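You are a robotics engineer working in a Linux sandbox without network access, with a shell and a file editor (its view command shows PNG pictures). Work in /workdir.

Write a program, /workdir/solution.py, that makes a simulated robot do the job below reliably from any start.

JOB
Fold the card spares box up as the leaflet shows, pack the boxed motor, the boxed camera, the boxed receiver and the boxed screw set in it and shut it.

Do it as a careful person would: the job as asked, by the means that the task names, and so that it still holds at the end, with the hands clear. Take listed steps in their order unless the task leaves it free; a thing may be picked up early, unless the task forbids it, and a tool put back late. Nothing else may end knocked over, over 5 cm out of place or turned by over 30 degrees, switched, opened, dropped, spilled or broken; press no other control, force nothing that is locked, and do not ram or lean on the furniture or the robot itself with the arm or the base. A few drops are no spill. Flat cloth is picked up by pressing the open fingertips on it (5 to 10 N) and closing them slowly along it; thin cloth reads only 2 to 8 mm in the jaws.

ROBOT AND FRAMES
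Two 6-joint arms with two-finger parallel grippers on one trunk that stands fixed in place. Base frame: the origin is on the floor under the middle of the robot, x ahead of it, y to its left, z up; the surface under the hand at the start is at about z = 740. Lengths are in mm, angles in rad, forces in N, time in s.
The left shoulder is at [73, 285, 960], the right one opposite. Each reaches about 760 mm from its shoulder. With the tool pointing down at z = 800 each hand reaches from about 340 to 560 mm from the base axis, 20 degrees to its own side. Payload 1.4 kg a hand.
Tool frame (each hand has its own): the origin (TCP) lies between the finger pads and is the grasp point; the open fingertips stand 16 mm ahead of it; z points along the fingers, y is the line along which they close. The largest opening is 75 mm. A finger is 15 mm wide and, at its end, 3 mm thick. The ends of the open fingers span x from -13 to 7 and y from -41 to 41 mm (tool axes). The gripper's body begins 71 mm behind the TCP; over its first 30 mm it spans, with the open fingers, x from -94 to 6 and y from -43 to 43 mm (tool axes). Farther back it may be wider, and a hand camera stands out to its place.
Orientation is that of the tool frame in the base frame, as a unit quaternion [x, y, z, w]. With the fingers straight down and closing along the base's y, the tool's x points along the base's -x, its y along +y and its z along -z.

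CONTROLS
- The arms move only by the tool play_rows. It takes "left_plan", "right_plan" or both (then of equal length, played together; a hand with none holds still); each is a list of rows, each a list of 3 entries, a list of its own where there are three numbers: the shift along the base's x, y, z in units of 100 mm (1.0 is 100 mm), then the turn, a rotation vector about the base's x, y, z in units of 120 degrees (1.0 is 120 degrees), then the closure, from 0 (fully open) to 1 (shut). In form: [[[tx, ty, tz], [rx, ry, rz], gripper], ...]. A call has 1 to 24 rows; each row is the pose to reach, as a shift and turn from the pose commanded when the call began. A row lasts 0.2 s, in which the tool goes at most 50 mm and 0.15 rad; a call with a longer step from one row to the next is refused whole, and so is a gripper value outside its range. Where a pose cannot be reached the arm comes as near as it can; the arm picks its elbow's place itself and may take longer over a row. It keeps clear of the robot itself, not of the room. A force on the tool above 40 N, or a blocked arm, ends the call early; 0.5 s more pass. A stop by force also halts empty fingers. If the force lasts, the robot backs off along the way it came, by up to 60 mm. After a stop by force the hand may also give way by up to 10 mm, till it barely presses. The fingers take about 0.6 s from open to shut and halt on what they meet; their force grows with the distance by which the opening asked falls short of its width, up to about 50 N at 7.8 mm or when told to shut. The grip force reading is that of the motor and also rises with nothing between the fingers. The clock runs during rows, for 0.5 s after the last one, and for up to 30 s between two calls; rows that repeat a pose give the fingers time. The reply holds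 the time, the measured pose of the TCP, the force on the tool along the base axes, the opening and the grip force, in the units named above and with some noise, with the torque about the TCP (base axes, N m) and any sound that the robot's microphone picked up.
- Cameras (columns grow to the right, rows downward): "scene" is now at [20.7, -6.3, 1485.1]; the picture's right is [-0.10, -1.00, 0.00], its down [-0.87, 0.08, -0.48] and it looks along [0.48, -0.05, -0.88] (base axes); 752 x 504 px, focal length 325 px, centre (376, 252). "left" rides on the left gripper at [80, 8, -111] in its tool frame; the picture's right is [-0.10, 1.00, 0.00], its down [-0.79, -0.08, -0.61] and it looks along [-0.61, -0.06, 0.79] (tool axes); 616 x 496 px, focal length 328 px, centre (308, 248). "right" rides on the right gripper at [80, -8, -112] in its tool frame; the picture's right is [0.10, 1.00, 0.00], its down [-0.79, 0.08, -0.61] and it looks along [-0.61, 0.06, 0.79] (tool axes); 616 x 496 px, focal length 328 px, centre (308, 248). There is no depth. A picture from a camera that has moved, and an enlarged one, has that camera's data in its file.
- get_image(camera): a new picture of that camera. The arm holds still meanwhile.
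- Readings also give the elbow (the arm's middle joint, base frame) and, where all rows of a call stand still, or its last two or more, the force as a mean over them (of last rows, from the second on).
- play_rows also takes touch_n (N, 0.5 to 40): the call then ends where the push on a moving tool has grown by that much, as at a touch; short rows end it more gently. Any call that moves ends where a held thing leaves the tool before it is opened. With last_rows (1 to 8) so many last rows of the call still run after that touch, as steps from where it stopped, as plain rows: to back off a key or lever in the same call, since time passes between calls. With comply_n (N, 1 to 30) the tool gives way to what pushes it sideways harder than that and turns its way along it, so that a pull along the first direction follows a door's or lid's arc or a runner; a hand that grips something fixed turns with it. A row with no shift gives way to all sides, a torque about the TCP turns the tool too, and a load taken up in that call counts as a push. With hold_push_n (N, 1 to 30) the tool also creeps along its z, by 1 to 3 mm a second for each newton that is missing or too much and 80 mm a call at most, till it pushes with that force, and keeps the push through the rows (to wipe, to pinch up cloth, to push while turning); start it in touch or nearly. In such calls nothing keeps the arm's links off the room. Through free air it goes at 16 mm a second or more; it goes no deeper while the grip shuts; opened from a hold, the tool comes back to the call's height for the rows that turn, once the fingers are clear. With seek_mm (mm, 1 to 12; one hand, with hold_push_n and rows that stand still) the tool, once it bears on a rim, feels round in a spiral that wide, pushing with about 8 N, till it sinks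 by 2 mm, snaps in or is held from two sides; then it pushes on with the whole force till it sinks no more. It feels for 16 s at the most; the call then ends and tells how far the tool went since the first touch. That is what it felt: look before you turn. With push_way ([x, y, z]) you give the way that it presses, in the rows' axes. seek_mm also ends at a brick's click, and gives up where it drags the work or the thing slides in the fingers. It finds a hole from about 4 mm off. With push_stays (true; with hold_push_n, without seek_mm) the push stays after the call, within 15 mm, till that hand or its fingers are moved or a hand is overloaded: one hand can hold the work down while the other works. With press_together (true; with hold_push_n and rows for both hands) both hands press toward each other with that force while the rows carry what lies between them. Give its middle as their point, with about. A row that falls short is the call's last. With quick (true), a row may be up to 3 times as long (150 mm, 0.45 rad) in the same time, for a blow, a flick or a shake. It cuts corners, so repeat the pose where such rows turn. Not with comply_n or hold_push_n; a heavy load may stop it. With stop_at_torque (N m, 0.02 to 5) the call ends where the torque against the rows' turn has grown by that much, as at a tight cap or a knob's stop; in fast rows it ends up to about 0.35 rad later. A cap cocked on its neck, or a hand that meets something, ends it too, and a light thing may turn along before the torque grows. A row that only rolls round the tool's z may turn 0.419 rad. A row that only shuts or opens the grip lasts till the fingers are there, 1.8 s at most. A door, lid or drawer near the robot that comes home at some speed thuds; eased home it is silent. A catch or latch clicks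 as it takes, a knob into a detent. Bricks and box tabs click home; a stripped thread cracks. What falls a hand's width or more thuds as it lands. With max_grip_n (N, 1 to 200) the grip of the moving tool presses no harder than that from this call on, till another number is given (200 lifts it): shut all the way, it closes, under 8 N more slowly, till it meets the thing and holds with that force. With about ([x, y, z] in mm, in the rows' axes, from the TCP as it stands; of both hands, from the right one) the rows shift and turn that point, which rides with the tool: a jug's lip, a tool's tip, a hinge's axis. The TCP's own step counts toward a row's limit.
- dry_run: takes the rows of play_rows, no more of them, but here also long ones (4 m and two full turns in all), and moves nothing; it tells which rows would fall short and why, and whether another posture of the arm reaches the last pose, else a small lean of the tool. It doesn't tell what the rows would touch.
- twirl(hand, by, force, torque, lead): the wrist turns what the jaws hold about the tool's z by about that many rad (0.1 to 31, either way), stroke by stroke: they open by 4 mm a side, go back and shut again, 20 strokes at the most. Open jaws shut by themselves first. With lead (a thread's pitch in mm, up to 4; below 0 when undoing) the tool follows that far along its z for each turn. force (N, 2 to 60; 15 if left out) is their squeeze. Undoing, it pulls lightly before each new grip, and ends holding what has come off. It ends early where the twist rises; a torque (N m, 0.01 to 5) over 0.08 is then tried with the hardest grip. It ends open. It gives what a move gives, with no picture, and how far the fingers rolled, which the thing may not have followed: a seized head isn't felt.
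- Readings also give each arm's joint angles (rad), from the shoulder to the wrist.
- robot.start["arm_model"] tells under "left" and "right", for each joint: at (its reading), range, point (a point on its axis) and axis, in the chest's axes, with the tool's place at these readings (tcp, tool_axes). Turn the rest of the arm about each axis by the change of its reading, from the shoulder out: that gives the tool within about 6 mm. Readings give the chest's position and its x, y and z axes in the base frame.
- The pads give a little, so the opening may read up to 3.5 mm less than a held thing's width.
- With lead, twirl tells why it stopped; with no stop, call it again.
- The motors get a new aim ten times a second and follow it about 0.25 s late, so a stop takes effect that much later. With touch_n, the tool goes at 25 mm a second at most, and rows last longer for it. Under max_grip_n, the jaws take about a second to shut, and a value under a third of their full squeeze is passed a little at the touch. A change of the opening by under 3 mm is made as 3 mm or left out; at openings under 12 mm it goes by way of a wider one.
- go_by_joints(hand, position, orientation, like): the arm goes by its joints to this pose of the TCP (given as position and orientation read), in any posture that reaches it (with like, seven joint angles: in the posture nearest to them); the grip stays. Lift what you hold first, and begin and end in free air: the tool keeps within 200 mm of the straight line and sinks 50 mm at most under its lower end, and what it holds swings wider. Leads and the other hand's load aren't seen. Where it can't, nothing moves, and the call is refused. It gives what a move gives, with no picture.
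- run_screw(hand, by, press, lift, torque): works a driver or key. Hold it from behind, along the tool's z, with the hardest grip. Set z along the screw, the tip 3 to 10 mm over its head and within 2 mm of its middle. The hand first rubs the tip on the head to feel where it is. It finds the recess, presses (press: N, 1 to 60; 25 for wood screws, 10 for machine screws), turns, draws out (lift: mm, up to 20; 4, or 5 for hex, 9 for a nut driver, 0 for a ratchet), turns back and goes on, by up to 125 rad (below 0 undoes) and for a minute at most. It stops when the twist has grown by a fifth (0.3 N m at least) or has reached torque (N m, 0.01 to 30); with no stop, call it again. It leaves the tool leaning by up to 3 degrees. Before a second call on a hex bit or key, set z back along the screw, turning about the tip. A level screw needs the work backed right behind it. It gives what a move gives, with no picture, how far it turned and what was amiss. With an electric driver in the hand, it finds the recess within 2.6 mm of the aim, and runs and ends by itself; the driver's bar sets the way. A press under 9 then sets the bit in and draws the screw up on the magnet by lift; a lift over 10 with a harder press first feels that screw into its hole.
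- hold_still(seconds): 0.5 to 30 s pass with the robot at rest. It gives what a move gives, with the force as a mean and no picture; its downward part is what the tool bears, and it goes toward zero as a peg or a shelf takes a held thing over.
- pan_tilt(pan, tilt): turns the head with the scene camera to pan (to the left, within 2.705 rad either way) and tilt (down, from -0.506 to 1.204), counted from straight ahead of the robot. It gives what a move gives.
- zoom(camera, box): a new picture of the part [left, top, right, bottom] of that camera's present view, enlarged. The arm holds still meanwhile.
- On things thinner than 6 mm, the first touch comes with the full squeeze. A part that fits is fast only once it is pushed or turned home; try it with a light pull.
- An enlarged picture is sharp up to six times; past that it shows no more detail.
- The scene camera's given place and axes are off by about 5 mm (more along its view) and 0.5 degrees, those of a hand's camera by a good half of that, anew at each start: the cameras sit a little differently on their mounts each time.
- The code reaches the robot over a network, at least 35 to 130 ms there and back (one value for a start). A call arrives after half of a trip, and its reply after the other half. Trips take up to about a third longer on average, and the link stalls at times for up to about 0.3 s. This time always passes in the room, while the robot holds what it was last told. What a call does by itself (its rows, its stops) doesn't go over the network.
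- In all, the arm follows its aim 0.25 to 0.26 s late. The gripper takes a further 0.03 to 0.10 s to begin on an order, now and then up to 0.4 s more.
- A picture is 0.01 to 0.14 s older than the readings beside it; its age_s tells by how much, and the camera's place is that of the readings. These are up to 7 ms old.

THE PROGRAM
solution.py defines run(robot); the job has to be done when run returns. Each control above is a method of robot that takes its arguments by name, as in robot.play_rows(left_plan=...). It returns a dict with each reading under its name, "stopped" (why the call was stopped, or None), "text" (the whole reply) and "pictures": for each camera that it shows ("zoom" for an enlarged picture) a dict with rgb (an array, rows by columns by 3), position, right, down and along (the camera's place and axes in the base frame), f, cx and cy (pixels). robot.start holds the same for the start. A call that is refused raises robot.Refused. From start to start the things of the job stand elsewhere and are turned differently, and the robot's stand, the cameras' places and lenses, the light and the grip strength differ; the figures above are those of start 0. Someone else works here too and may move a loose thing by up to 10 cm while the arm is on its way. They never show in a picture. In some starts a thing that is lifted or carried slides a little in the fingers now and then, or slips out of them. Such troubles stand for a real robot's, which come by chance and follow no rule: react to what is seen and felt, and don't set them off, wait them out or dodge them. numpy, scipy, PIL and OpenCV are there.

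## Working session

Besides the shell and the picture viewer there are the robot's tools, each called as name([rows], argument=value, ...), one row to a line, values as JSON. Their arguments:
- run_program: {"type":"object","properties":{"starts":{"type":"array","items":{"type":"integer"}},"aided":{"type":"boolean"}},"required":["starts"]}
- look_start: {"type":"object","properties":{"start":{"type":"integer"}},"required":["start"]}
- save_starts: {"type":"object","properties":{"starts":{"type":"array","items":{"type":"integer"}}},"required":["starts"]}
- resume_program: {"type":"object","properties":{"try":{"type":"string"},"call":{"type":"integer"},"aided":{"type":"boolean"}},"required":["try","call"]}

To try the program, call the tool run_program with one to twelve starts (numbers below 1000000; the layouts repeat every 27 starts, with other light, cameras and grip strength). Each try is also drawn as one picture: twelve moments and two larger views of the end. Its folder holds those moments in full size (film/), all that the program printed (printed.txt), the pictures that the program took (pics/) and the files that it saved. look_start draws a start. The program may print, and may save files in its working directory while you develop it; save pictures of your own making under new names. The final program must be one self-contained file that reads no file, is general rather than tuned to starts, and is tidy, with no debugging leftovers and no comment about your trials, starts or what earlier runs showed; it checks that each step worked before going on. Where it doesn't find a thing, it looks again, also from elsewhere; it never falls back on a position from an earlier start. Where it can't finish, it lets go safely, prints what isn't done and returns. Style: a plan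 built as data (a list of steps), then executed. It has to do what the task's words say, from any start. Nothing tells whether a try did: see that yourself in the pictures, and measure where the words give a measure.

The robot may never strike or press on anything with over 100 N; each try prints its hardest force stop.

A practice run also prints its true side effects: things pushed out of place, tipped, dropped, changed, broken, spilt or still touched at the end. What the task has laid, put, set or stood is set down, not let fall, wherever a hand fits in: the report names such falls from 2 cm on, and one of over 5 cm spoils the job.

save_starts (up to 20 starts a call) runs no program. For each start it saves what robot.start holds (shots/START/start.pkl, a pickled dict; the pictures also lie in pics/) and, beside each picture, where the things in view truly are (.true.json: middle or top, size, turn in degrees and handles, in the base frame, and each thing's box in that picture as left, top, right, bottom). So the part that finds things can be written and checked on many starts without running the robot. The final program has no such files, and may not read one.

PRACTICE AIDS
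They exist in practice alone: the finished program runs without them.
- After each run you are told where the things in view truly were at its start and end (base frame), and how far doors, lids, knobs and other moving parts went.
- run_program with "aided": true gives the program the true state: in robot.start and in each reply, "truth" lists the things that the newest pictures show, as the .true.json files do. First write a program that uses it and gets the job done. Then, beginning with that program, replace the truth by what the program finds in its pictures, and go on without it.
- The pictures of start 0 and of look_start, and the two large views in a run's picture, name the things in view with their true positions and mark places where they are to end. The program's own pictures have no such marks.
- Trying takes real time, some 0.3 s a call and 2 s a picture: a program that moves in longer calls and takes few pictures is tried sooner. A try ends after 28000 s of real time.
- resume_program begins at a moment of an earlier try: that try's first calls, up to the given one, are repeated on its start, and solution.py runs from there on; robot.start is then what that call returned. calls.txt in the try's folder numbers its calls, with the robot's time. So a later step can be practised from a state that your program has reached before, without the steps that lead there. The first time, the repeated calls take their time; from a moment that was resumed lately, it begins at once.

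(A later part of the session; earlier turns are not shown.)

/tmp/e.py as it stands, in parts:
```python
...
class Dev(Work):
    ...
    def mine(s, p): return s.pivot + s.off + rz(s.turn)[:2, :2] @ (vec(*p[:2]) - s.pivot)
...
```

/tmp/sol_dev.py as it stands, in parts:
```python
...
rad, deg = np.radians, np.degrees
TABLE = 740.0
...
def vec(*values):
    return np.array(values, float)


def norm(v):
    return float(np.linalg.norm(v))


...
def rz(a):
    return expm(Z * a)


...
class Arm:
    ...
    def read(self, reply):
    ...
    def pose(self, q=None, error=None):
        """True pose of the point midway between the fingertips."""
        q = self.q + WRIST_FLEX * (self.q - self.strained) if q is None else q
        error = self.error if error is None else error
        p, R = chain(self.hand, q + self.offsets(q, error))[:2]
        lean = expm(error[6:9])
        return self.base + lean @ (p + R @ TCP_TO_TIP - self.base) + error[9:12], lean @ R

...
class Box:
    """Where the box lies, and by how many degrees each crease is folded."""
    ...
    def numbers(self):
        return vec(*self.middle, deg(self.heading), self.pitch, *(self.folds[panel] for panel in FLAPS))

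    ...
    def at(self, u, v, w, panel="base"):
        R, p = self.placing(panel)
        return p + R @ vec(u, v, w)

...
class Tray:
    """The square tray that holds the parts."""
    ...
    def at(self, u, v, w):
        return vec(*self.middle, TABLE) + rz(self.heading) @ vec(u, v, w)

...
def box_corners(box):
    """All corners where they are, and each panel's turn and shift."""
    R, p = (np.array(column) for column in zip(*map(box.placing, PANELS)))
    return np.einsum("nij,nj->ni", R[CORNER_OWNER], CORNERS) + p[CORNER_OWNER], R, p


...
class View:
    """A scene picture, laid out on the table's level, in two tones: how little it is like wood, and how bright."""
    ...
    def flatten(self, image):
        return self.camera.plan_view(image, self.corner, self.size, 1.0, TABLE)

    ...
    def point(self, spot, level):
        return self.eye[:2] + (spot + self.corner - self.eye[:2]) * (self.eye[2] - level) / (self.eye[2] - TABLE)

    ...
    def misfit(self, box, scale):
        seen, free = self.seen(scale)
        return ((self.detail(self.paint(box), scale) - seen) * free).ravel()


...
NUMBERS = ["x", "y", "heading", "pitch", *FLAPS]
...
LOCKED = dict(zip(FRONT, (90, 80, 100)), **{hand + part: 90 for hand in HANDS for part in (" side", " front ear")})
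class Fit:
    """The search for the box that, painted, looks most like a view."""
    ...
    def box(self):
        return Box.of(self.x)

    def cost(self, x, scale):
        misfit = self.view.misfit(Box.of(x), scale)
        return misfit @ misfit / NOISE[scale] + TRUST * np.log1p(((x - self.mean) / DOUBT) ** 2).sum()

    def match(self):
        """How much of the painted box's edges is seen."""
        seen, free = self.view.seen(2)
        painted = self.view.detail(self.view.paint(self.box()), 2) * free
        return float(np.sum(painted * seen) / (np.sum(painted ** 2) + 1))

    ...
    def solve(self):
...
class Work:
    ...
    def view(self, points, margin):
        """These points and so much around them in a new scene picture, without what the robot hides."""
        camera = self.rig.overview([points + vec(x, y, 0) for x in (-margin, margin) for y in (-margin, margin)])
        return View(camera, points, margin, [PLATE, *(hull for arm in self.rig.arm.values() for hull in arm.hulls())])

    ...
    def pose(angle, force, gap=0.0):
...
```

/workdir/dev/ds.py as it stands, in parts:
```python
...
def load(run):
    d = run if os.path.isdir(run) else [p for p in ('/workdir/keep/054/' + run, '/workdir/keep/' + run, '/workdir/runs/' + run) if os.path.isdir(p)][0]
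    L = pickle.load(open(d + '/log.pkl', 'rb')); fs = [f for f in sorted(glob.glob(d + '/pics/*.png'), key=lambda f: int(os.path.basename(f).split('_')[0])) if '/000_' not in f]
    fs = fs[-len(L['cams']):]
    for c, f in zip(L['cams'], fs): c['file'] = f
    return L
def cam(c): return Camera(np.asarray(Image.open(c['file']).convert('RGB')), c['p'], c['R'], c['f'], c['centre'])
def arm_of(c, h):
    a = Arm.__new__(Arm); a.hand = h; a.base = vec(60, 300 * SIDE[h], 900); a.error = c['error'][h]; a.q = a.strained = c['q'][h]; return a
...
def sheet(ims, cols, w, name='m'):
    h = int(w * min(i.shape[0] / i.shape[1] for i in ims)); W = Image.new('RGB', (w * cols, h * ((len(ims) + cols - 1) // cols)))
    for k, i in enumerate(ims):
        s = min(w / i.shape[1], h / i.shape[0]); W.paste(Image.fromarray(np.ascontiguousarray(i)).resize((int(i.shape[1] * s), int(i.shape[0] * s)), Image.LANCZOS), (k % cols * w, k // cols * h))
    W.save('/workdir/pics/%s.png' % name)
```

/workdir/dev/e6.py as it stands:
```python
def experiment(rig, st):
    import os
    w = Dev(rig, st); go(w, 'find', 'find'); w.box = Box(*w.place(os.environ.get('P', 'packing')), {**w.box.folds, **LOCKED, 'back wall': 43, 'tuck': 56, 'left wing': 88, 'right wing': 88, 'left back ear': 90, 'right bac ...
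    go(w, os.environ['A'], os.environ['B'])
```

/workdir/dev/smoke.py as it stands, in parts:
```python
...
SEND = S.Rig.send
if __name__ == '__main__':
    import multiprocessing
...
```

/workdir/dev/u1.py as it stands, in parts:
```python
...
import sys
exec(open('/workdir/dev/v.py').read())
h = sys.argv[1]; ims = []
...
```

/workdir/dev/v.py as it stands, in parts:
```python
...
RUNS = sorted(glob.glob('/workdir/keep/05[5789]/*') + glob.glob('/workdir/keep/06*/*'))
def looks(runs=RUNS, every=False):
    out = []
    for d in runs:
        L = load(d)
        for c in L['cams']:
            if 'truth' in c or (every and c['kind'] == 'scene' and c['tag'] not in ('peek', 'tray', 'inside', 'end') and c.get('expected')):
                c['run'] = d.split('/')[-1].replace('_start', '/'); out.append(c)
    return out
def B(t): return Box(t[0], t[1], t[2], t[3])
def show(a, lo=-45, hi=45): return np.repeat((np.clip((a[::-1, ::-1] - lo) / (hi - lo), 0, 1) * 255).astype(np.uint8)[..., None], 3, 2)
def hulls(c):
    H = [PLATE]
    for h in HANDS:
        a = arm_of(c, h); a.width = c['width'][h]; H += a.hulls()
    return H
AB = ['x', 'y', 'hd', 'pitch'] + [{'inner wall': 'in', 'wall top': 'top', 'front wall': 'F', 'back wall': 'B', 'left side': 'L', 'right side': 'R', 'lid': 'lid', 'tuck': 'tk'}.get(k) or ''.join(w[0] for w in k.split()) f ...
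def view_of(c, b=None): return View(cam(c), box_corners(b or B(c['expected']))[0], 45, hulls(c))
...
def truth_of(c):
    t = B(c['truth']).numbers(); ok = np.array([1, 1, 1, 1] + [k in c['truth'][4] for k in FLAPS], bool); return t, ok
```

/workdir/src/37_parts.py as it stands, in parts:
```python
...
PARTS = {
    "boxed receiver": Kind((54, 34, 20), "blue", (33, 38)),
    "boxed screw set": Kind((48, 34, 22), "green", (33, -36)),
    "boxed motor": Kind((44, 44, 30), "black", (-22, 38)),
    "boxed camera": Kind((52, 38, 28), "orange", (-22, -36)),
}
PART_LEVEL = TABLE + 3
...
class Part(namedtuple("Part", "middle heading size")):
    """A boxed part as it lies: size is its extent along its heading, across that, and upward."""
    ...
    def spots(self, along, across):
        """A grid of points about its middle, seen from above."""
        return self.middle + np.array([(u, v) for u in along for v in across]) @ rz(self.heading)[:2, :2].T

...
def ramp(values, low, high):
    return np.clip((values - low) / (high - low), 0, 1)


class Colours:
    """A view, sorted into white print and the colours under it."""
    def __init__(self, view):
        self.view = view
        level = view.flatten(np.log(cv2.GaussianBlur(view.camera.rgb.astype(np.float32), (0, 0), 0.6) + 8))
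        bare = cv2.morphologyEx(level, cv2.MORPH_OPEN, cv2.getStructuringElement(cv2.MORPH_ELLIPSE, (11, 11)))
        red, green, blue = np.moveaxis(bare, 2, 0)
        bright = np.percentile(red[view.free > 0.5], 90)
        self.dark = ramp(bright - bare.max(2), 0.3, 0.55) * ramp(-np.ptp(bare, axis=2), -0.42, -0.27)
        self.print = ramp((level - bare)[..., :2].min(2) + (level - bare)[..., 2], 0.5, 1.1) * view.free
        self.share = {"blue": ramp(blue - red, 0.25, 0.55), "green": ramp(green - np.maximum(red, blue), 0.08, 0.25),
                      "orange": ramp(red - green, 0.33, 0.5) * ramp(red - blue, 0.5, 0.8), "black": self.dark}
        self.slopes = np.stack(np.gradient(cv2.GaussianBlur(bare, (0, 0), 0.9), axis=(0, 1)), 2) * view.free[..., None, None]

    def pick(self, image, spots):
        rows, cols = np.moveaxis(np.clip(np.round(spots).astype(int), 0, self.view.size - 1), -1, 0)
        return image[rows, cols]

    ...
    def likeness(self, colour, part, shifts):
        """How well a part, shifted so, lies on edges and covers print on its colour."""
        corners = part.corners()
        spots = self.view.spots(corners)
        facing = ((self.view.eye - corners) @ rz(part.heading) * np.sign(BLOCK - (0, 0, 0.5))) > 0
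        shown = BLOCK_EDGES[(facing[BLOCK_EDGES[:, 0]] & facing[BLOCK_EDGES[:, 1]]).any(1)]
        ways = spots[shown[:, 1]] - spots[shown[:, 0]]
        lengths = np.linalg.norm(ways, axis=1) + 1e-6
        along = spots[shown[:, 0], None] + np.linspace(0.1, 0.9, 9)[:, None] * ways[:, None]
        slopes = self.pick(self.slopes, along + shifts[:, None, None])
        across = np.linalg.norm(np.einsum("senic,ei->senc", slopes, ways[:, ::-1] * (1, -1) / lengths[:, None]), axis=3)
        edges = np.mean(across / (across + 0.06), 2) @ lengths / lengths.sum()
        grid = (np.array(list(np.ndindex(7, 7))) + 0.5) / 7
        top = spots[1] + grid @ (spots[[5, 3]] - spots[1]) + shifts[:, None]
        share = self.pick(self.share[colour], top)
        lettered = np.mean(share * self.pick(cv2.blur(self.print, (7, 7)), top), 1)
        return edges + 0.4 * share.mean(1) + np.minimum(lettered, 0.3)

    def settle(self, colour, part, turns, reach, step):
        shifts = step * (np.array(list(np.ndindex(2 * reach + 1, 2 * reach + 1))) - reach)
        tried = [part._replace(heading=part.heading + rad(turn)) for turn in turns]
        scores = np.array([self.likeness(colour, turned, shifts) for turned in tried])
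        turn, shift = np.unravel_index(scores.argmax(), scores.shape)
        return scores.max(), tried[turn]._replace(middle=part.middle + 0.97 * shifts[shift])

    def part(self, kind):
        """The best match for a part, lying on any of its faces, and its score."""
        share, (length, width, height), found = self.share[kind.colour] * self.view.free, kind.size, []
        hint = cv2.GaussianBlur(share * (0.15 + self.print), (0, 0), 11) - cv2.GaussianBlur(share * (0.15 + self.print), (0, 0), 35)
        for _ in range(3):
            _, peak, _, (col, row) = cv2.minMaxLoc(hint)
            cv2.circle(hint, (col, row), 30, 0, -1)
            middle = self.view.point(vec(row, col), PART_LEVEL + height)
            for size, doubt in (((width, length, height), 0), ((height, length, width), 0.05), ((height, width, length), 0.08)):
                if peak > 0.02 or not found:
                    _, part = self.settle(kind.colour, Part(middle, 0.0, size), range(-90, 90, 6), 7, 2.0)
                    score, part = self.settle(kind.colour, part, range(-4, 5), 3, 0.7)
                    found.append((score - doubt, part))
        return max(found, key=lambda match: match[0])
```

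```bash
cd /workdir; cat > dev/v3.py <<'E'
"""hypotheses for looks in the shutting phase"""
exec(open('/workdir/dev/v.py').read())
import multiprocessing, sys
cv2.setNumThreads(1)
H = [(90, 92, 85), (43, 2, 55), (48, 28, 55), (48, 52, 45), (65, 58, 45), (88, 60, 55), (88,28,55)]
def one(c):
    e = B(c['expected']); tr, ok = truth_of(c); I = NUMBERS.index; out = []
    fixed = list(LOCKED) + ([] if c['tag'] == 'held' else ['pitch'])
    base = {**e.folds, **LOCKED, 'left back ear': 90, 'right back ear': 90, 'left wing': 88, 'right wing': 88}
    G = [Box(e.middle, e.heading, {**base, 'back wall': b, 'lid': l, 'tuck': t}) for b, l, t in H]
    v = View(cam(c), np.vstack([box_corners(g)[0] for g in G]), 40, hulls(c))
    for g in G:
        f = Fit(v, g, fixed).solve(); m = v.misfit(f.box(), 2)
        out.append((f.cost(f.x, 2), f.match(), f.x))
    return c['run'], c['n'], c['tag'], tr, e.numbers(), out
if __name__ == '__main__':
    C = [c for c in looks([r for r in RUNS if '/06' in r]) if c['step'].startswith(('shut', 'press', 'low', 'leant'))]
    C = [c for c in C if norm(c['truth'][0] - c['expected'][0]) < 35]
    t = time.time(); R = multiprocessing.Pool(2).map(one, C, 1); print(len(C), time.time() - t); pickle.dump(R, open('/tmp/v3.pkl', 'wb'))
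    J = [NUMBERS.index(k) for k in ('back wall', 'lid', 'tuck')]
    for run, n, tag, tr, e, out in R:
        best = min(out, key=lambda o: o[0]); 
        print(run, n, tag, 'true', tr[J].round(), 'best', best[2][J].round(), (best[2] - tr)[:3].round(), 'm%.2f' % best[1], ' '.join('%.0f%s' % (o[0] - best[0], '' if abs(o[2][0] - tr[0]) < 5 and np.abs(o[2] - tr)[J[:2]].max() < 12 else '!') for o in out))
E
export OMP_NUM_THREADS=1 OPENBLAS_NUM_THREADS=1; timeout 570 python3 dev/v3.py
```

```text
43 101.44248580932617
062/1 425 held true [41.  0. 55.] best [41.  3. 52.] [-0. -0.  0.] m0.87 592! 0 352! 453! 281 372! 632!
062/1 434 held true [90. 28. 56.] best [83. 38. 51.] [-0.  0. -0.] m0.89 209 0 290! 114! 83! 40 340!
062/1 466 look true [48. 45. 38.] best [46. 50. 45.] [-0.  0. -0.] m0.94 572! 67 65! 0 78 67! 36!
062/1 473 held true [49. 46. 53.] best [65. 27. 39.] [-0. -0.  0.] m0.85 891! 385 218! 44! 0! 403! 309!
062/1 482 held true [67. 57. 33.] best [76. 48. 55.] [-0. -1. -0.] m0.75 245 229 218 152 24 0 179
062/1 513 held true [49. 38. 39.] best [53. 41. 51.] [-1.  1. -0.] m0.85 571 188 0 1573! 1407! 41 186
062/1 523 held true [88. 57. 49.] best [73. 53. 60.] [-1. -0. -1.] m0.77 0! 162! 61! 100! 73! 136! 13!
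062/12 398 held true [41.  2. 54.] best [41.  0. 54.] [-0. -0. -0.] m0.93 1250! 0 122 397! 432! 438! 443!
062/12 406 held true [89. 28. 56.] best [85. 35. 51.] [ 1. -2.  0.] m0.75 264 470! 342! 229! 974! 0 1431!
062/12 428 look true [78. 55. 35.] best [64. 39. 46.] [-0. -1.  0.] m0.79 445! 98! 64! 77! 0! 35! 55!
062/12 435 held true [51. 54. 33.] best [73. 26. 54.] [ 1. -0.  0.] m0.66 179! 68! 29! 32! 24! 51! 0!
062/12 443 held true [63. 62. 35.] best [65. 58. 42.] [ 1. -1.  0.] m0.72 285! 175! 249! 606 0 60! 322!
062/12 474 held true [27. 39. 46.] best [38. 38. 49.] [0. 0. 0.] m0.83 929! 1 112! 0 645! 704 235
062/12 482 held true [90. 64. 47.] best [91. 25. 51.] [-0. -1. -0.] m0.71 290! 73! 249! 72! 302! 0! 104!
062/3 397 held true [42.  1. 54.] best [42.  1. 54.] [-0.  0. -0.] m0.69 167 0 154 473! 242 490! 560!
062/3 406 held true [92. 29. 56.] best [84. 37. 52.] [ 0. -0. -0.] m0.75 190 171! 158! 86! 171! 0 19
062/3 428 look true [87. 94. 85.] best [88. 93. 85.] [-1. -0. -1.] m0.86 0 62 156 199 351 4 171
062/3 436 look true [87. 95. 83.] best [87. 96. 64.] [-2. -0. -1.] m0.84 25 97 160 135 130 0 107
062/34 397 held true [42.  0. 53.] best [43.  1. 54.] [-1. -0.  0.] m0.90 238 0 98 425! 650! 416 416
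062/34 406 held true [90. 26. 56.] best [89. 28. 54.] [-1. -1.  0.] m0.80 372 260 45 199! 304! 14 0
062/34 428 look true [31. 25. 57.] best [48. 28. 55.] [-0. -2.  1.] m0.78 90! 108! 0! 68! 92! 701! 56!
062/34 435 held true [46. 38. 50.] best [44. 28. 54.] [-0. -0.  0.] m0.86 659! 367! 1138! 91 100 88! 0
062/34 444 held true [64. 40. 54.] best [88. 34. 57.] [ 0. -1. -1.] m0.75 265! 332! 326! 29! 91! 0! 302!
062/34 466 look true [89. 26. 57.] best [47. 28. 55.] [-0. -1.  0.] m0.84 536! 75! 0! 119! 134! 121! 64!
062/34 474 look true [89. 26. 57.] best [48. 28. 55.] [-1. -1.  0.] m0.85 446! 78! 0! 72! 123! 185! 27!
062/5 422 held true [43. 11. 54.] best [44.  2. 55.] [-0. -0.  0.] m0.82 196 0 287! 431! 1054! 443! 1365!
062/5 430 held true [90. 27. 56.] best [83. 37. 50.] [0. 0. 0.] m0.70 353! 198! 239 34! 25! 0 728!
062/5 452 look true [47. 26. 56.] best [47. 28. 55.] [ 0. -0.  0.] m0.92 917! 73! 0 51! 116! 127! 47
062/5 459 held true [47.  2. 81.] best [35. 38. 53.] [-0.  0.  0.] m0.75 28! 0! 474! 7! 54! 45! 40!
062/5 471 held true [91. 43. 53.] best [89. 37. 50.] [ 1. -1.  0.] m0.81 255! 28 0 2 900! 127! 592!
062/5 500 held true [47.  1. 94.] best [45. 31. 55.] [-0.  1.  0.] m0.80 805! 191! 0! 392! 331! 506! 80!
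062/5 509 held true [92. 47. 53.] best [65. 64. 53.] [ 2. -0.  0.] m0.80 121! 92! 45! 15! 595! 0! 979!
064/5 422 held true [43.  1. 57.] best [43.  0. 58.] [-0.  1.  0.] m0.79 248! 0 182 310! 195 431! 1211!
064/5 431 held true [90. 27. 56.] best [91. 27. 52.] [ 1. -0.  0.] m0.72 433! 157 419! 126! 229! 0 1108!
065/5 422 held true [43.  1. 57.] best [41.  4. 55.] [-1.  1.  0.] m0.80 255! 0 204! 270! 272 403! 1191!
065/5 431 held true [90. 28. 56.] best [82. 38. 58.] [-0. -0.  0.] m0.66 41 42! 47! 27! 692! 0 287!
065/5 456 look true [50. 41. 71.] best [92. 93. 85.] [  5. -27.  -9.] m0.05 0! 10! 241! 423! 377! 114! 171!
066/5 422 held true [43.  2. 56.] best [43.  2. 57.] [-0.  0.  0.] m0.81 289! 0 311! 78 1265! 450! 1265!
066/5 431 held true [90. 27. 56.] best [94. 23. 53.] [-0. -0.  0.] m0.69 335! 193 0 96! 78! 375! 725!
066/5 456 look true [52. 53. 30.] best [62. 39. 42.] [-0. -0.  0.] m0.82 565! 89! 53! 51 0! 104! 97!
067/5 422 held true [43.  1. 57.] best [44.  3. 55.] [ 0. -0.  0.] m0.82 990! 0 401 114 322 379! 222
067/5 431 held true [91. 27. 56.] best [82. 37. 50.] [-0.  0.  1.] m0.68 277! 0 4 290! 442! 300! 967!
067/5 469 look true [87. 95. 84.] best [90. 94. 85.] [ 0. -0. -0.] m0.82 0 724! 640! 704! 680! 61 69
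```

```bash
cd /workdir; for r in 062_start4 062_start11 062_start9; do echo == $r; dev/oo $r 'MARK pack the boxed receiver 0' 150 | grep -v LOOK | head -24; done; cat dev/off.py
```

```text
== 062_start4
M pack the boxed receiver 0
 sight boxed receiver True uv [ 131.6 -167.4] hd 13 size (34, 54, 20) err [-0.2 -1.2] 1 z 754 tilt 0
 sight boxed receiver True 1.21 uv [36.7 39.3] hd -0 size (34, 54, 20) err [-0.1 -0.5] -0 z 753 tilt 0
M pack the boxed screw set 0
 sight boxed screw set True uv [ 157.1 -254.4] hd 21 size (34, 48, 22) err [ 0. -1.8] 1 z 755 tilt 0
 sight boxed screw set True 1.31 uv [ 35.6 -38.3] hd -1 size (34, 48, 22) err [-0.2 0.2] -0 z 754 tilt 0
M pack the boxed motor 0
 sight boxed motor True uv [ 42.7 -190.6] hd -79 size (44, 44, 30) err [ 0.6 -0.4] -1 z 759 tilt 0
 sight boxed motor True 1.29 uv [-17.1 35.1] hd -1 size (44, 44, 30) err [-1.3 0.2] -0 z 758 tilt 0
M pack the boxed camera 0
 sight boxed camera True uv [ 67.6 -277.9] hd 19 size (38, 52, 28) err [ 0. -1.1] -0 z 758 tilt 0
 sight boxed camera True 1.17 uv [ 305.7 -295. ] hd -75 size (28, 52, 38) err [ 242.6 -336.1] 16 z 757 tilt 0
M pack the boxed camera 1
 sight boxed camera True uv [ 305.8 -292.9] hd 99 size (28, 52, 38) err [ 243.3 -334.1] 10 z 757 tilt 0
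FAILED pack the boxed camera the right hand did not get hold of the boxed camera
 sight boxed camera True 1.08 uv [ 304.3 -289.8] hd 97 size (28, 52, 38) err [ 242.6 -330.6] 8 z 757 tilt 0
M pack the boxed camera 2
 sight boxed camera True uv [ 304.5 -290.7] hd 103 size (28, 52, 38) err [ 242.6 -331.6] 14 z 757 tilt 0
FAILED pack the boxed camera the right hand did not get hold of the boxed camera
 sight boxed camera True 1.10 uv [ 296.4 -258.8] hd 78 size (28, 38, 52) err [ 243.3 -298.7] -11 z 757 tilt 0
LEFT ['pack the boxed camera']
M end
== 062_start11
M pack the boxed receiver 0
 sight boxed receiver True uv [ 48. -193.1] hd 13 size (34, 54, 20) err [-0.4 -1.2] 0 z 754 tilt 0
 sight boxed receiver True 1.36 uv [35.1 38.5] hd 0 size (34, 54, 20) err [-0.2 -0.2] 1 z 753 tilt 0
M pack the boxed screw set 0
 sight boxed screw set True uv [ 74.5 -279.3] hd 20 size (34, 48, 22) err [-0.1 -1.4] -1 z 755 tilt 0
 sight boxed screw set True 1.36 uv [ 36.1 -36.8] hd -1 size (34, 48, 22) err [-0.3 -0.8] 0 z 754 tilt 0
M pack the boxed motor 0
 sight boxed motor True uv [ -40.9 -218. ] hd 13 size (44, 44, 30) err [-0.7 -1.3] 0 z 759 tilt 0
 sight boxed motor True 1.25 uv [-21.4 39.5] hd 87 size (44, 44, 30) err [-0.1 -0.5] -2 z 758 tilt 0
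M pack the boxed camera 0
 sight boxed camera True uv [ -15.4 -304.9] hd 19 size (38, 52, 28) err [-1.5 -1.9] -1 z 758 tilt 0
 sight boxed camera True 1.13 uv [ 229.9 -331.7] hd -72 size (28, 52, 38) err [ 163. -355.6] 17 z 757 tilt 0
M pack the boxed camera 1
 sight boxed camera True uv [ 229.7 -331.1] hd -71 size (28, 52, 38) err [ 163. -355.] 18 z 757 tilt 0
FAILED pack the boxed camera the right hand did not get hold of the boxed camera
 sight boxed camera True 1.21 uv [ 232.2 -340. ] hd -58 size (38, 52, 28) err [ 163. -364.2] 31 z 757 tilt 0
M pack the boxed camera 2
 sight boxed camera True uv [ 232.1 -339.9] hd -58 size (38, 52, 28) err [ 163. -364.2] 31 z 757 tilt 0
FAILED pack the boxed camera the right hand did not get hold of the boxed camera
 sight boxed camera True 1.27 uv [ 228.8 -335.6] hd -74 size (38, 52, 28) err [ 160.9 -359.1] 15 z 757 tilt 0
LEFT ['pack the boxed camera']
M end
== 062_start9
M pack the boxed receiver 0
 sight boxed receiver True uv [ 23.9 -216.1] hd 4 size (34, 54, 20) err [-1.2 -0.4] -1 z 754 tilt 0
 sight boxed receiver True 1.34 uv [35.8 38.5] hd 1 size (34, 54, 20) err [-0.5 -0.7] 1 z 753 tilt 0
M pack the boxed screw set 0
 sight boxed screw set True uv [ 38.6 -305.3] hd 13 size (34, 48, 22) err [-1.6 -1.2] -1 z 755 tilt 0
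 sight boxed screw set True 1.36 uv [ 34.7 -35.2] hd 1 size (34, 48, 22) err [-0.6 -0.3] 1 z 754 tilt 0
M pack the boxed motor 0
 sight boxed motor True uv [ -67.6 -228.9] hd 95 size (44, 44, 30) err [-1.9 0.3] -1 z 759 tilt 0
 # 384 right hand out of reach, row 3 (row 3: the arm would meet the robot's body; short by 10.0 mm and 0.0 rad)
 # 385 right hand out of reach, row 1 (row 1: the arm would meet the robot's body; short by 7.0 mm and 0.0 rad)
 # 386 right hand out of reach, row 1 (row 1: the arm would meet the robot's body; short by 5.0 mm and 0.0 rad)
 # 389 right hand out of reach, row 1 (row 1: the arm would meet the robot's body; short by 8.0 mm and 0.0 rad)
 # 390 right hand out of reach, row 1 (row 1: the arm would meet the robot's body; short by 8.0 mm and 0.0 rad)
 # 391 right hand out of reach, row 1 (row 1: the arm would meet the robot's body; short by 8.0 mm and 0.0 rad)
 # 392 right hand out of reach, row 1 (row 1: the arm would meet the robot's body; short by 8.0 mm and 0.0 rad)
 # 393 right hand out of reach, row 1 (row 1: the arm would meet the robot's body; short by 8.0 mm and 0.0 rad)
FAILED pack the boxed motor the right hand did not get hold of the boxed motor
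 sight boxed motor True 1.37 uv [ -67.6 -228.9] hd 5 size (44, 44, 30) err [-1.9 0.3] -1 z 759 tilt 0
M pack the boxed motor 1
 sight boxed motor True uv [ -67.6 -228.9] hd 95 size (44, 44, 30) err [-1.9 0.3] -1 z 759 tilt 0
 # 403 right hand out of reach, row 2 (row 2: the arm would meet the robot's body; short by 4.0 mm and 0.0 rad)
 # 404 right hand out of reach, row 1 (row 1: the arm would meet the robot's body; short by 7.0 mm and 0.0 rad)
 # 405 right hand out of reach, row 1 (row 1: the arm would meet the robot's body; short by 7.0 mm and 0.0 rad)
 # 406 right hand out of reach, row 1 (row 1: the arm would meet the robot's body; short by 5.0 mm and 0.0 rad)
"""offline helpers"""
import glob, numpy as np
np.set_printoptions(suppress=True, precision=1, linewidth=200)
src=''.join(open(f).read() for f in sorted(glob.glob('/workdir/src/*.py')))
def dbg(*a): pass
exec(src)
def sl(h,tip,R):
    q=inverse(h,tip-R@TCP_TO_TIP,R); m=np.minimum(q-JOINT_LOW,JOINT_HIGH-q); return deg(m.min()), int(m.argmin())
import sys as _s, types as _t
_m=_t.ModuleType('solution'); _m.__dict__.update(globals()); _s.modules['solution']=_m; S=_m
_src=open('/workdir/dev/smoke.py').read(); exec(_src[_src.index('def spheres'):_src.index('def real')])
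def ik(h,pose):
    p=pose[0]-pose[1]@TCP_TO_TIP; q=inverse(h,p,pose[1]); s=deg(slack(q))
    return q,(s if norm(chain(h,q)[0]-p)<1 else -10-norm(chain(h,q)[0]-p)/3)
def margins(poses):
    """poses: {hand: pose} -> (slack deg, hands mm, plate mm, table mm)"""
    B={};s=99;pl=99;tb=99
    for h,p in poses.items():
        q,m=ik(h,p); s=min(s,m); c=B[h]=spheres(h,q,p[2] if len(p)>2 else 0)
        pl=min(pl,(np.hypot(np.maximum(c[:,0]-147,0),np.maximum(c[:,2]-893,0))-c[:,3]).min()); tb=min(tb,(c[30:,2]-c[30:,3]).min()-740)
    d=199
    if len(B)==2:
        a,b=B['left'],B['right']; d=(np.linalg.norm(a[:,None,:3]-b[None,:,:3],axis=2)-a[:,None,3]-b[None,:,3]).min()
    return np.array([s,d,pl,tb])
def worst(L): return np.min([margins(p) for p in L],0)
def merit(m): return min(m[0],(m[1]-15)*.7,m[2]*.8,m[3])
```

```bash
cd /workdir; cat > /tmp/a.py <<'E'
exec(open('/workdir/dev/v.py').read())
ims=[]
for d in ('062_start4','062_start11'):
    L=load('/workdir/keep/062/'+d)
    C=[c for c in L['cams'] if c['tag']=='sight']; ims.append(cam(C[7]).rgb)
    P=[c for c in L['cams'] if c['tag'].startswith('peek')]
    ims+= [cam(c).rgb for c in (P[0],P[2],P[3])]
sheet(ims,4,480)
E
python3 /tmp/a.py
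```

```text
(no output)
```

View /workdir/pics/m.png

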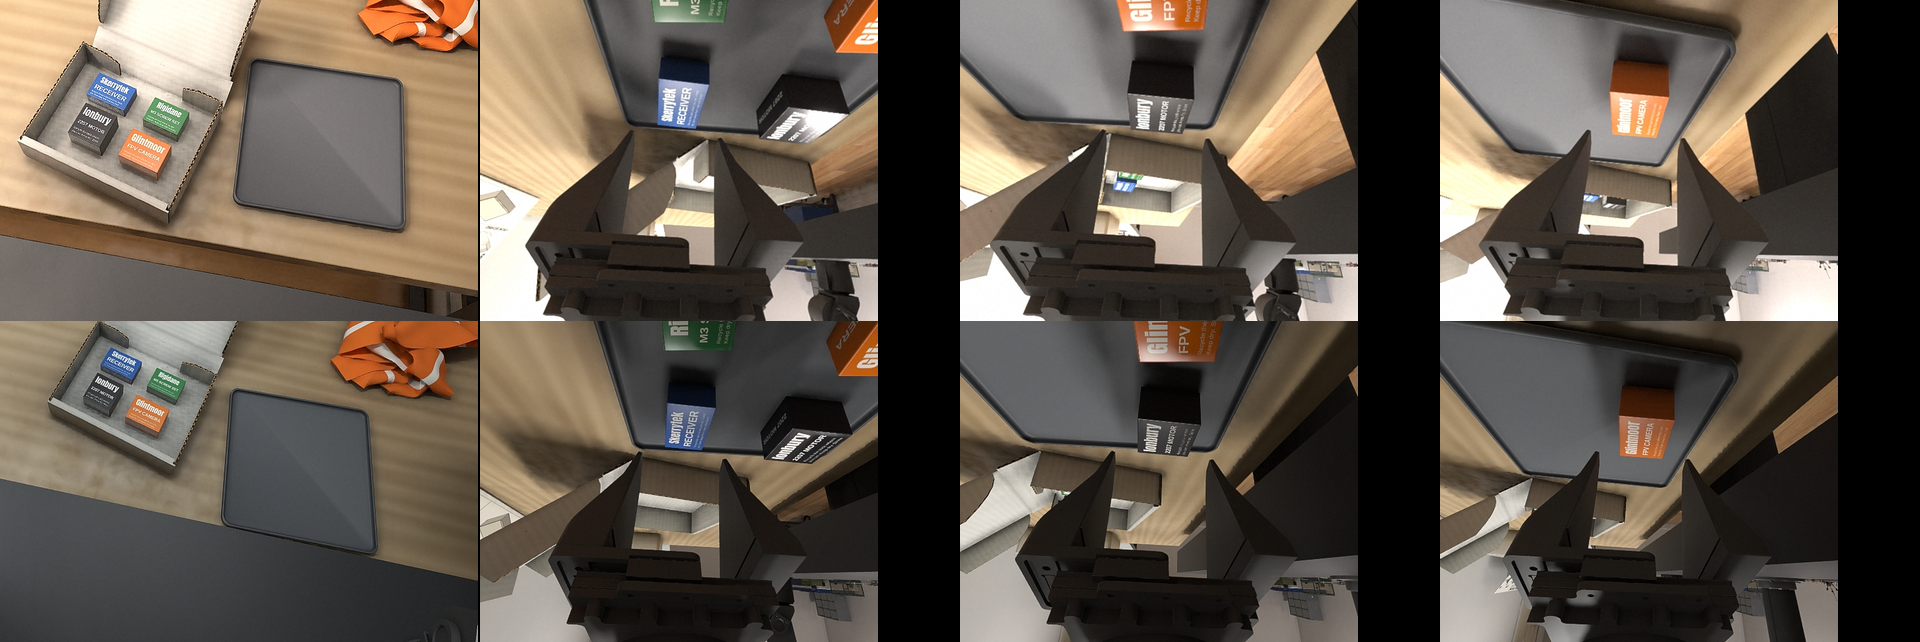

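```bash
cd /workdir; python3 - <<'E'
import re
p='src/37_parts.py'; s=open(p).read()
old=s[s.index("        grid = (np.array(list(np.ndindex(7, 7)))"):]
new='''        grid = (np.array(list(np.ndindex(7, 7))) + 0.5) / 7
        top = spots[1] + grid @ (spots[[5, 3]] - spots[1]) + shifts[:, None]
        share = self.pick(self.share[colour], top)
        lettered = np.mean(share * self.pick(self.lettering, top), 1)
        hull = cv2.convexHull(spots.astype(np.float32))[:, 0]
        rim = np.r_[hull, (hull + np.roll(hull, 1, 0)) / 2] - spots.mean(0)
        beyond = spots.mean(0) + rim * (1 + 9 / np.linalg.norm(rim, axis=1, keepdims=True)) + shifts[:, None]
        spill = 0.0 if colour == "black" else self.pick(self.share[colour], beyond).mean(1)
        return edges + 0.4 * share.mean(1) + np.minimum(lettered, 0.3) - spill

    def settle(self, colour, part, turns, reach, step):
        shifts = step * (np.array(list(np.ndindex(2 * reach + 1, 2 * reach + 1))) - reach)
        tried = [part._replace(heading=part.heading + rad(turn)) for turn in turns]
        scores = np.array([self.likeness(colour, turned, shifts) for turned in tried])
        turn, shift = np.unravel_index(scores.argmax(), scores.shape)
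        return scores.max(), tried[turn]._replace(middle=part.middle + 0.97 * shifts[shift])

    def candidates(self, kind, count):
        """Where there is most print on a small patch of the part's colour."""
        share = self.share[kind.colour] * self.view.free
        printed = share * (0.15 + self.print)
        hint = cv2.GaussianBlur(printed, (0, 0), 11) - cv2.GaussianBlur(printed, (0, 0), 35)
        if kind.colour != "black":
            hint *= ramp(-cv2.GaussianBlur(share, (0, 0), 35, borderType=cv2.BORDER_REFLECT), -0.5, -0.3)
        for _ in range(count):
            _, _, _, (col, row) = cv2.minMaxLoc(hint)
            cv2.circle(hint, (col, row), 30, 0, -1)
            yield self.view.point(vec(row, col), PART_LEVEL + kind.size[2])

    def part(self, kind, last=None):
        """The best match for a part, lying on any of its faces, and its score; one at its last place is preferred."""
        (length, width, height), found = kind.size, []
        for middle in [*self.candidates(kind, 3), *([last.middle] if last else [])]:
            for size, doubt in (((width, length, height), 0), ((height, length, width), 0.05), ((height, width, length), 0.08)):
                _, part = self.settle(kind.colour, Part(middle, 0.0, size), range(-90, 90, 6), 7, 2.0)
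                score, part = self.settle(kind.colour, part, range(-4, 5), 3, 0.7)
                found.append((score - doubt + 0.15 * bool(last and norm(part.middle - last.middle) < 12), part))
        return max(found, key=lambda match: match[0])
'''
s=s.replace(old,new)
s=s.replace('''        self.share = {"blue"''','''        self.lettering = cv2.blur(self.print, (7, 7))
        self.share = {"blue"''')
open(p,'w').write(s)
E
cat > dev/w2.py <<'E'
"""evaluate part finding on 'sight' and 'peek' pictures"""
exec(open('/workdir/dev/v.py').read())
import multiprocessing, sys
cv2.setNumThreads(1)
def one(d):
    L=load(d); out=[]; st=[v['extra'] for v in L['states'].values()]
    st=st[-1]; mine=lambda p: st['pivot']+st['off']+rz(st['turn'])[:2,:2]@(vec(*p[:2])-st['pivot'])
    tray=Tray(st['tray'],st['tray_heading']); T={}; k2=0
    for i,c in enumerate(L['cams']):
        peek=c['tag'].startswith('peek') and c['kind']!='scene'
        if not (peek or c['tag']=='sight' and c['kind']=='scene'): continue
        if ('peek' in sys.argv)!=peek: continue
        k2+=1
        if not peek and k2%2 and k2>1 or k2>12: continue
        if peek:
            names=[c['tag'][5:]]; a=arm_of(c,'right'); a.width=c['width']['right']
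            v=View(cam(c),vec(*a.pose()[0][:2],TABLE)[None],130,a.hulls()[:1])
        else:
            b=B(c['expected']); names=list(PARTS)
            v=View(cam(c),np.array([tray.at(u, v, 0) for u in (-120, 120) for v in (-120, 120)]+[b.at(u, 70, 0) for u in (-40, 40)]),60,hulls(c))
        C=Colours(v); tag='%s %d %s'%(d[-11:],c['n'],c['tag'])
        for name in names:
            kind=PARTS[name]; T=c['T'][name]; t=time.time()
            s,p=C.part(kind); per=90 if 'motor' in name else 180; t=time.time()-t
            # best score elsewhere
            keep=v.free.copy(); sp=v.spots(vec(*mine(T['centre']),760)[None])[0]; cv2.circle(v.free,(int(sp[1]),int(sp[0])),48,0,-1)
            C2=Colours(v)
            for kk in C2.share: C2.share[kk]=C2.share[kk]*v.free
            s2=C2.part(kind)[0]; v.free=keep
            out.append((tag,name,s,*(p.middle-mine(T['centre'])),(deg(p.heading-st['turn'])-T['yaw']-90+per/2)%per-per/2,s2,p.size[2]==kind.size[2],t))
    return out
if __name__=='__main__':
    runs=[r for r in sorted(glob.glob('/workdir/keep/06[2-9]/*')+glob.glob('/workdir/keep/07*/*')) if any(a in r for a in sys.argv[1:])]
    t=time.time(); R=sum(multiprocessing.Pool(2).map(one,runs,1),[]); print(time.time()-t, np.mean([r[8] for r in R]))
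    for name in PARTS:
        A=np.array([r[2:7] for r in R if r[1]==name])
        print(name,len(A),'score',np.round(np.percentile(A[:,0],(0,5,50)),2).tolist(),'med',np.median(A[:,1:4],0),'95%',np.percentile(np.abs(A[:,1:4]),95,axis=0),'absent',np.round(sorted(A[:,4])[-4:],2).tolist())
    n=0
    for r in R:
        if (max(abs(r[3]),abs(r[4]))>4.5 or abs(r[5])>6 or r[7] is False) and n<30: n+=1; print(r[0],r[1],'%.2f'%r[2],vec(*r[3:6]),r[7])
E
export OMP_NUM_THREADS=1 OPENBLAS_NUM_THREADS=1; timeout 570 python3 dev/w2.py 062/; timeout 200 python3 dev/w2.py 062/ peek
```

```text
218.05438590049744 1.0553504127137205
boxed receiver 47 score [1.14, 1.15, 1.31] med [-0.2 -0.4  0.1] 95% [1.5 1.2 2.2] absent [0.39, 0.39, 0.4, 0.64]
boxed screw set 47 score [1.31, 1.32, 1.38] med [-0.2 -0.5  0.1] 95% [1.7 1.8 1.3] absent [0.5, 0.5, 0.51, 0.58]
boxed motor 47 score [1.25, 1.27, 1.39] med [-0.5 -0.4 -0.2] 95% [2.1 2.1 2.1] absent [0.9, 0.9, 0.91, 0.92]
boxed camera 47 score [0.69, 0.89, 1.4] med [-0.4 -1.5 -0.2] 95% [2.1 2.1 1.8] absent [0.79, 0.79, 0.79, 0.8]
/062_start1 404 sight boxed motor 1.27 [-6.2  2.  -1.6] True
/062_start1 418 sight boxed motor 1.29 [-6.2  2.  -1.6] True
/062_start4 426 sight boxed camera 0.69 [ 242.3 -279.    11.8] True
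40.00917077064514 0.9372906990540333
boxed receiver 8 score [0.78, 0.8, 0.85] med [-2.   0.6  1.1] 95% [4.1 2.1 2.2] absent [0.35, 0.36, 0.36, 0.38]
boxed screw set 9 score [0.87, 0.87, 0.89] med [-1.5  1.6 -0.2] 95% [3.8 3.2 2.2] absent [0.04, 0.4, 0.43, 0.48]
boxed motor 10 score [0.87, 0.88, 0.98] med [-3.  -2.1  0.7] 95% [ 6.8 26.9  3.9] absent [0.57, 0.6, 0.61, 0.62]
boxed camera 12 score [0.31, 0.33, 0.81] med [ -0.2 -12.9   0.9] 95% [246.6 381.2  48.3] absent [0.47, 0.48, 0.54, 0.83]
062_start11 408 peek boxed motor boxed motor 1.00 [ -3.8 -44.1   2.1] True
062_start11 436 peek boxed camera boxed camera 0.31 [ 154.9 -430.5   19.1] True
062_start11 447 peek boxed camera boxed camera 0.69 [ 140.1 -316.1  -72.9] True
/062_start4 395 peek boxed camera boxed camera 0.77 [  0.1 -25.   -7.2] True
/062_start4 409 peek boxed camera boxed camera 0.47 [ 245.5 -339.5    8.8] True
/062_start4 420 peek boxed camera boxed camera 0.34 [ 248.  -340.8   12.8] True
/062_start5 395 peek boxed camera boxed camera 0.76 [ -0.7 -27.2 -28.2] True
/062_start9 357 peek boxed receiver boxed receiver 0.97 [-5.   0.1  1.7] True
/062_start9 371 peek boxed screw set boxed screw set 0.88 [-5.1  2.3 -0.3] True
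/062_start9 388 peek boxed motor boxed motor 0.98 [-6.8 -5.5  0.7] True
/062_start9 408 peek boxed motor boxed motor 0.90 [-5.9 -5.8 -4.3] True
/062_start9 428 peek boxed motor boxed motor 0.98 [-6.9 -5.5  0.7] True
```

```bash
cd /workdir; grep -n "def candidates" -A3 src/37_parts.py | head -5; cat > /tmp/a.py <<'E'
exec(open('/workdir/dev/v.py').read())
ims=[]
for d,n in (('062_start4',426),('062_start11',None),('062_start5',None)):
    L=load('/workdir/keep/062/'+d); st=[v['extra'] for v in L['states'].values()][-1]; tray=Tray(st['tray'],st['tray_heading'])
    C=[c for c in L['cams'] if c['tag']=='sight' and c['kind']=='scene']; c=[c for c in C if c['n']==n][0] if n else C[7]
    b=B(c['expected']); v=View(cam(c),np.array([tray.at(u, v, 0) for u in (-120, 120) for v in (-120, 120)]+[b.at(u, 70, 0) for u in (-40, 40)]),60,hulls(c))
    K=Colours(v); rgb=v.flatten(cam(c).rgb)
    mine=lambda p: st['pivot']+st['off']+rz(st['turn'])[:2,:2]@(vec(*p[:2])-st['pivot'])
    sp=v.spots(vec(*mine(c['T']['boxed camera']['centre']),772)[None])[0].astype(int)
    lv=np.log(rgb[sp[0]-12:sp[0]+12,sp[1]-16:sp[1]+16].reshape(-1,3)+8.); lo=np.percentile(lv,25,axis=0); print(d,np.exp(lo)-8,'r-g %.2f r-b %.2f'%(lo[0]-lo[1],lo[0]-lo[2]), 'table', np.median(np.log(rgb[::4,::4].reshape(-1,3)+8.)@np.array([[1,1],[-1,0],[0,-1]]),0).round(2).tolist())
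    ims+=[rgb[::-1,::-1],show(K.share['orange'],0,1),show(K.print,0,1)]
sheet(ims,3,520)
E
python3 /tmp/a.py
```

```text
104:    def candidates(self, kind, count):
105-        """Where there is most print on a small patch of the part's colour."""
106-        share = self.share[kind.colour] * self.view.free
107-        printed = share * (0.15 + self.print)
062_start4 [236. 153. 101.] r-g 0.42 r-b 0.81 table [0.15, 0.34]
062_start11 [193. 118.  67.] r-g 0.47 r-b 0.99 table [-0.01, 0.02]
062_start5 [221.  118.7  38. ] r-g 0.59 r-b 1.61 table [0.05, 0.12]
```

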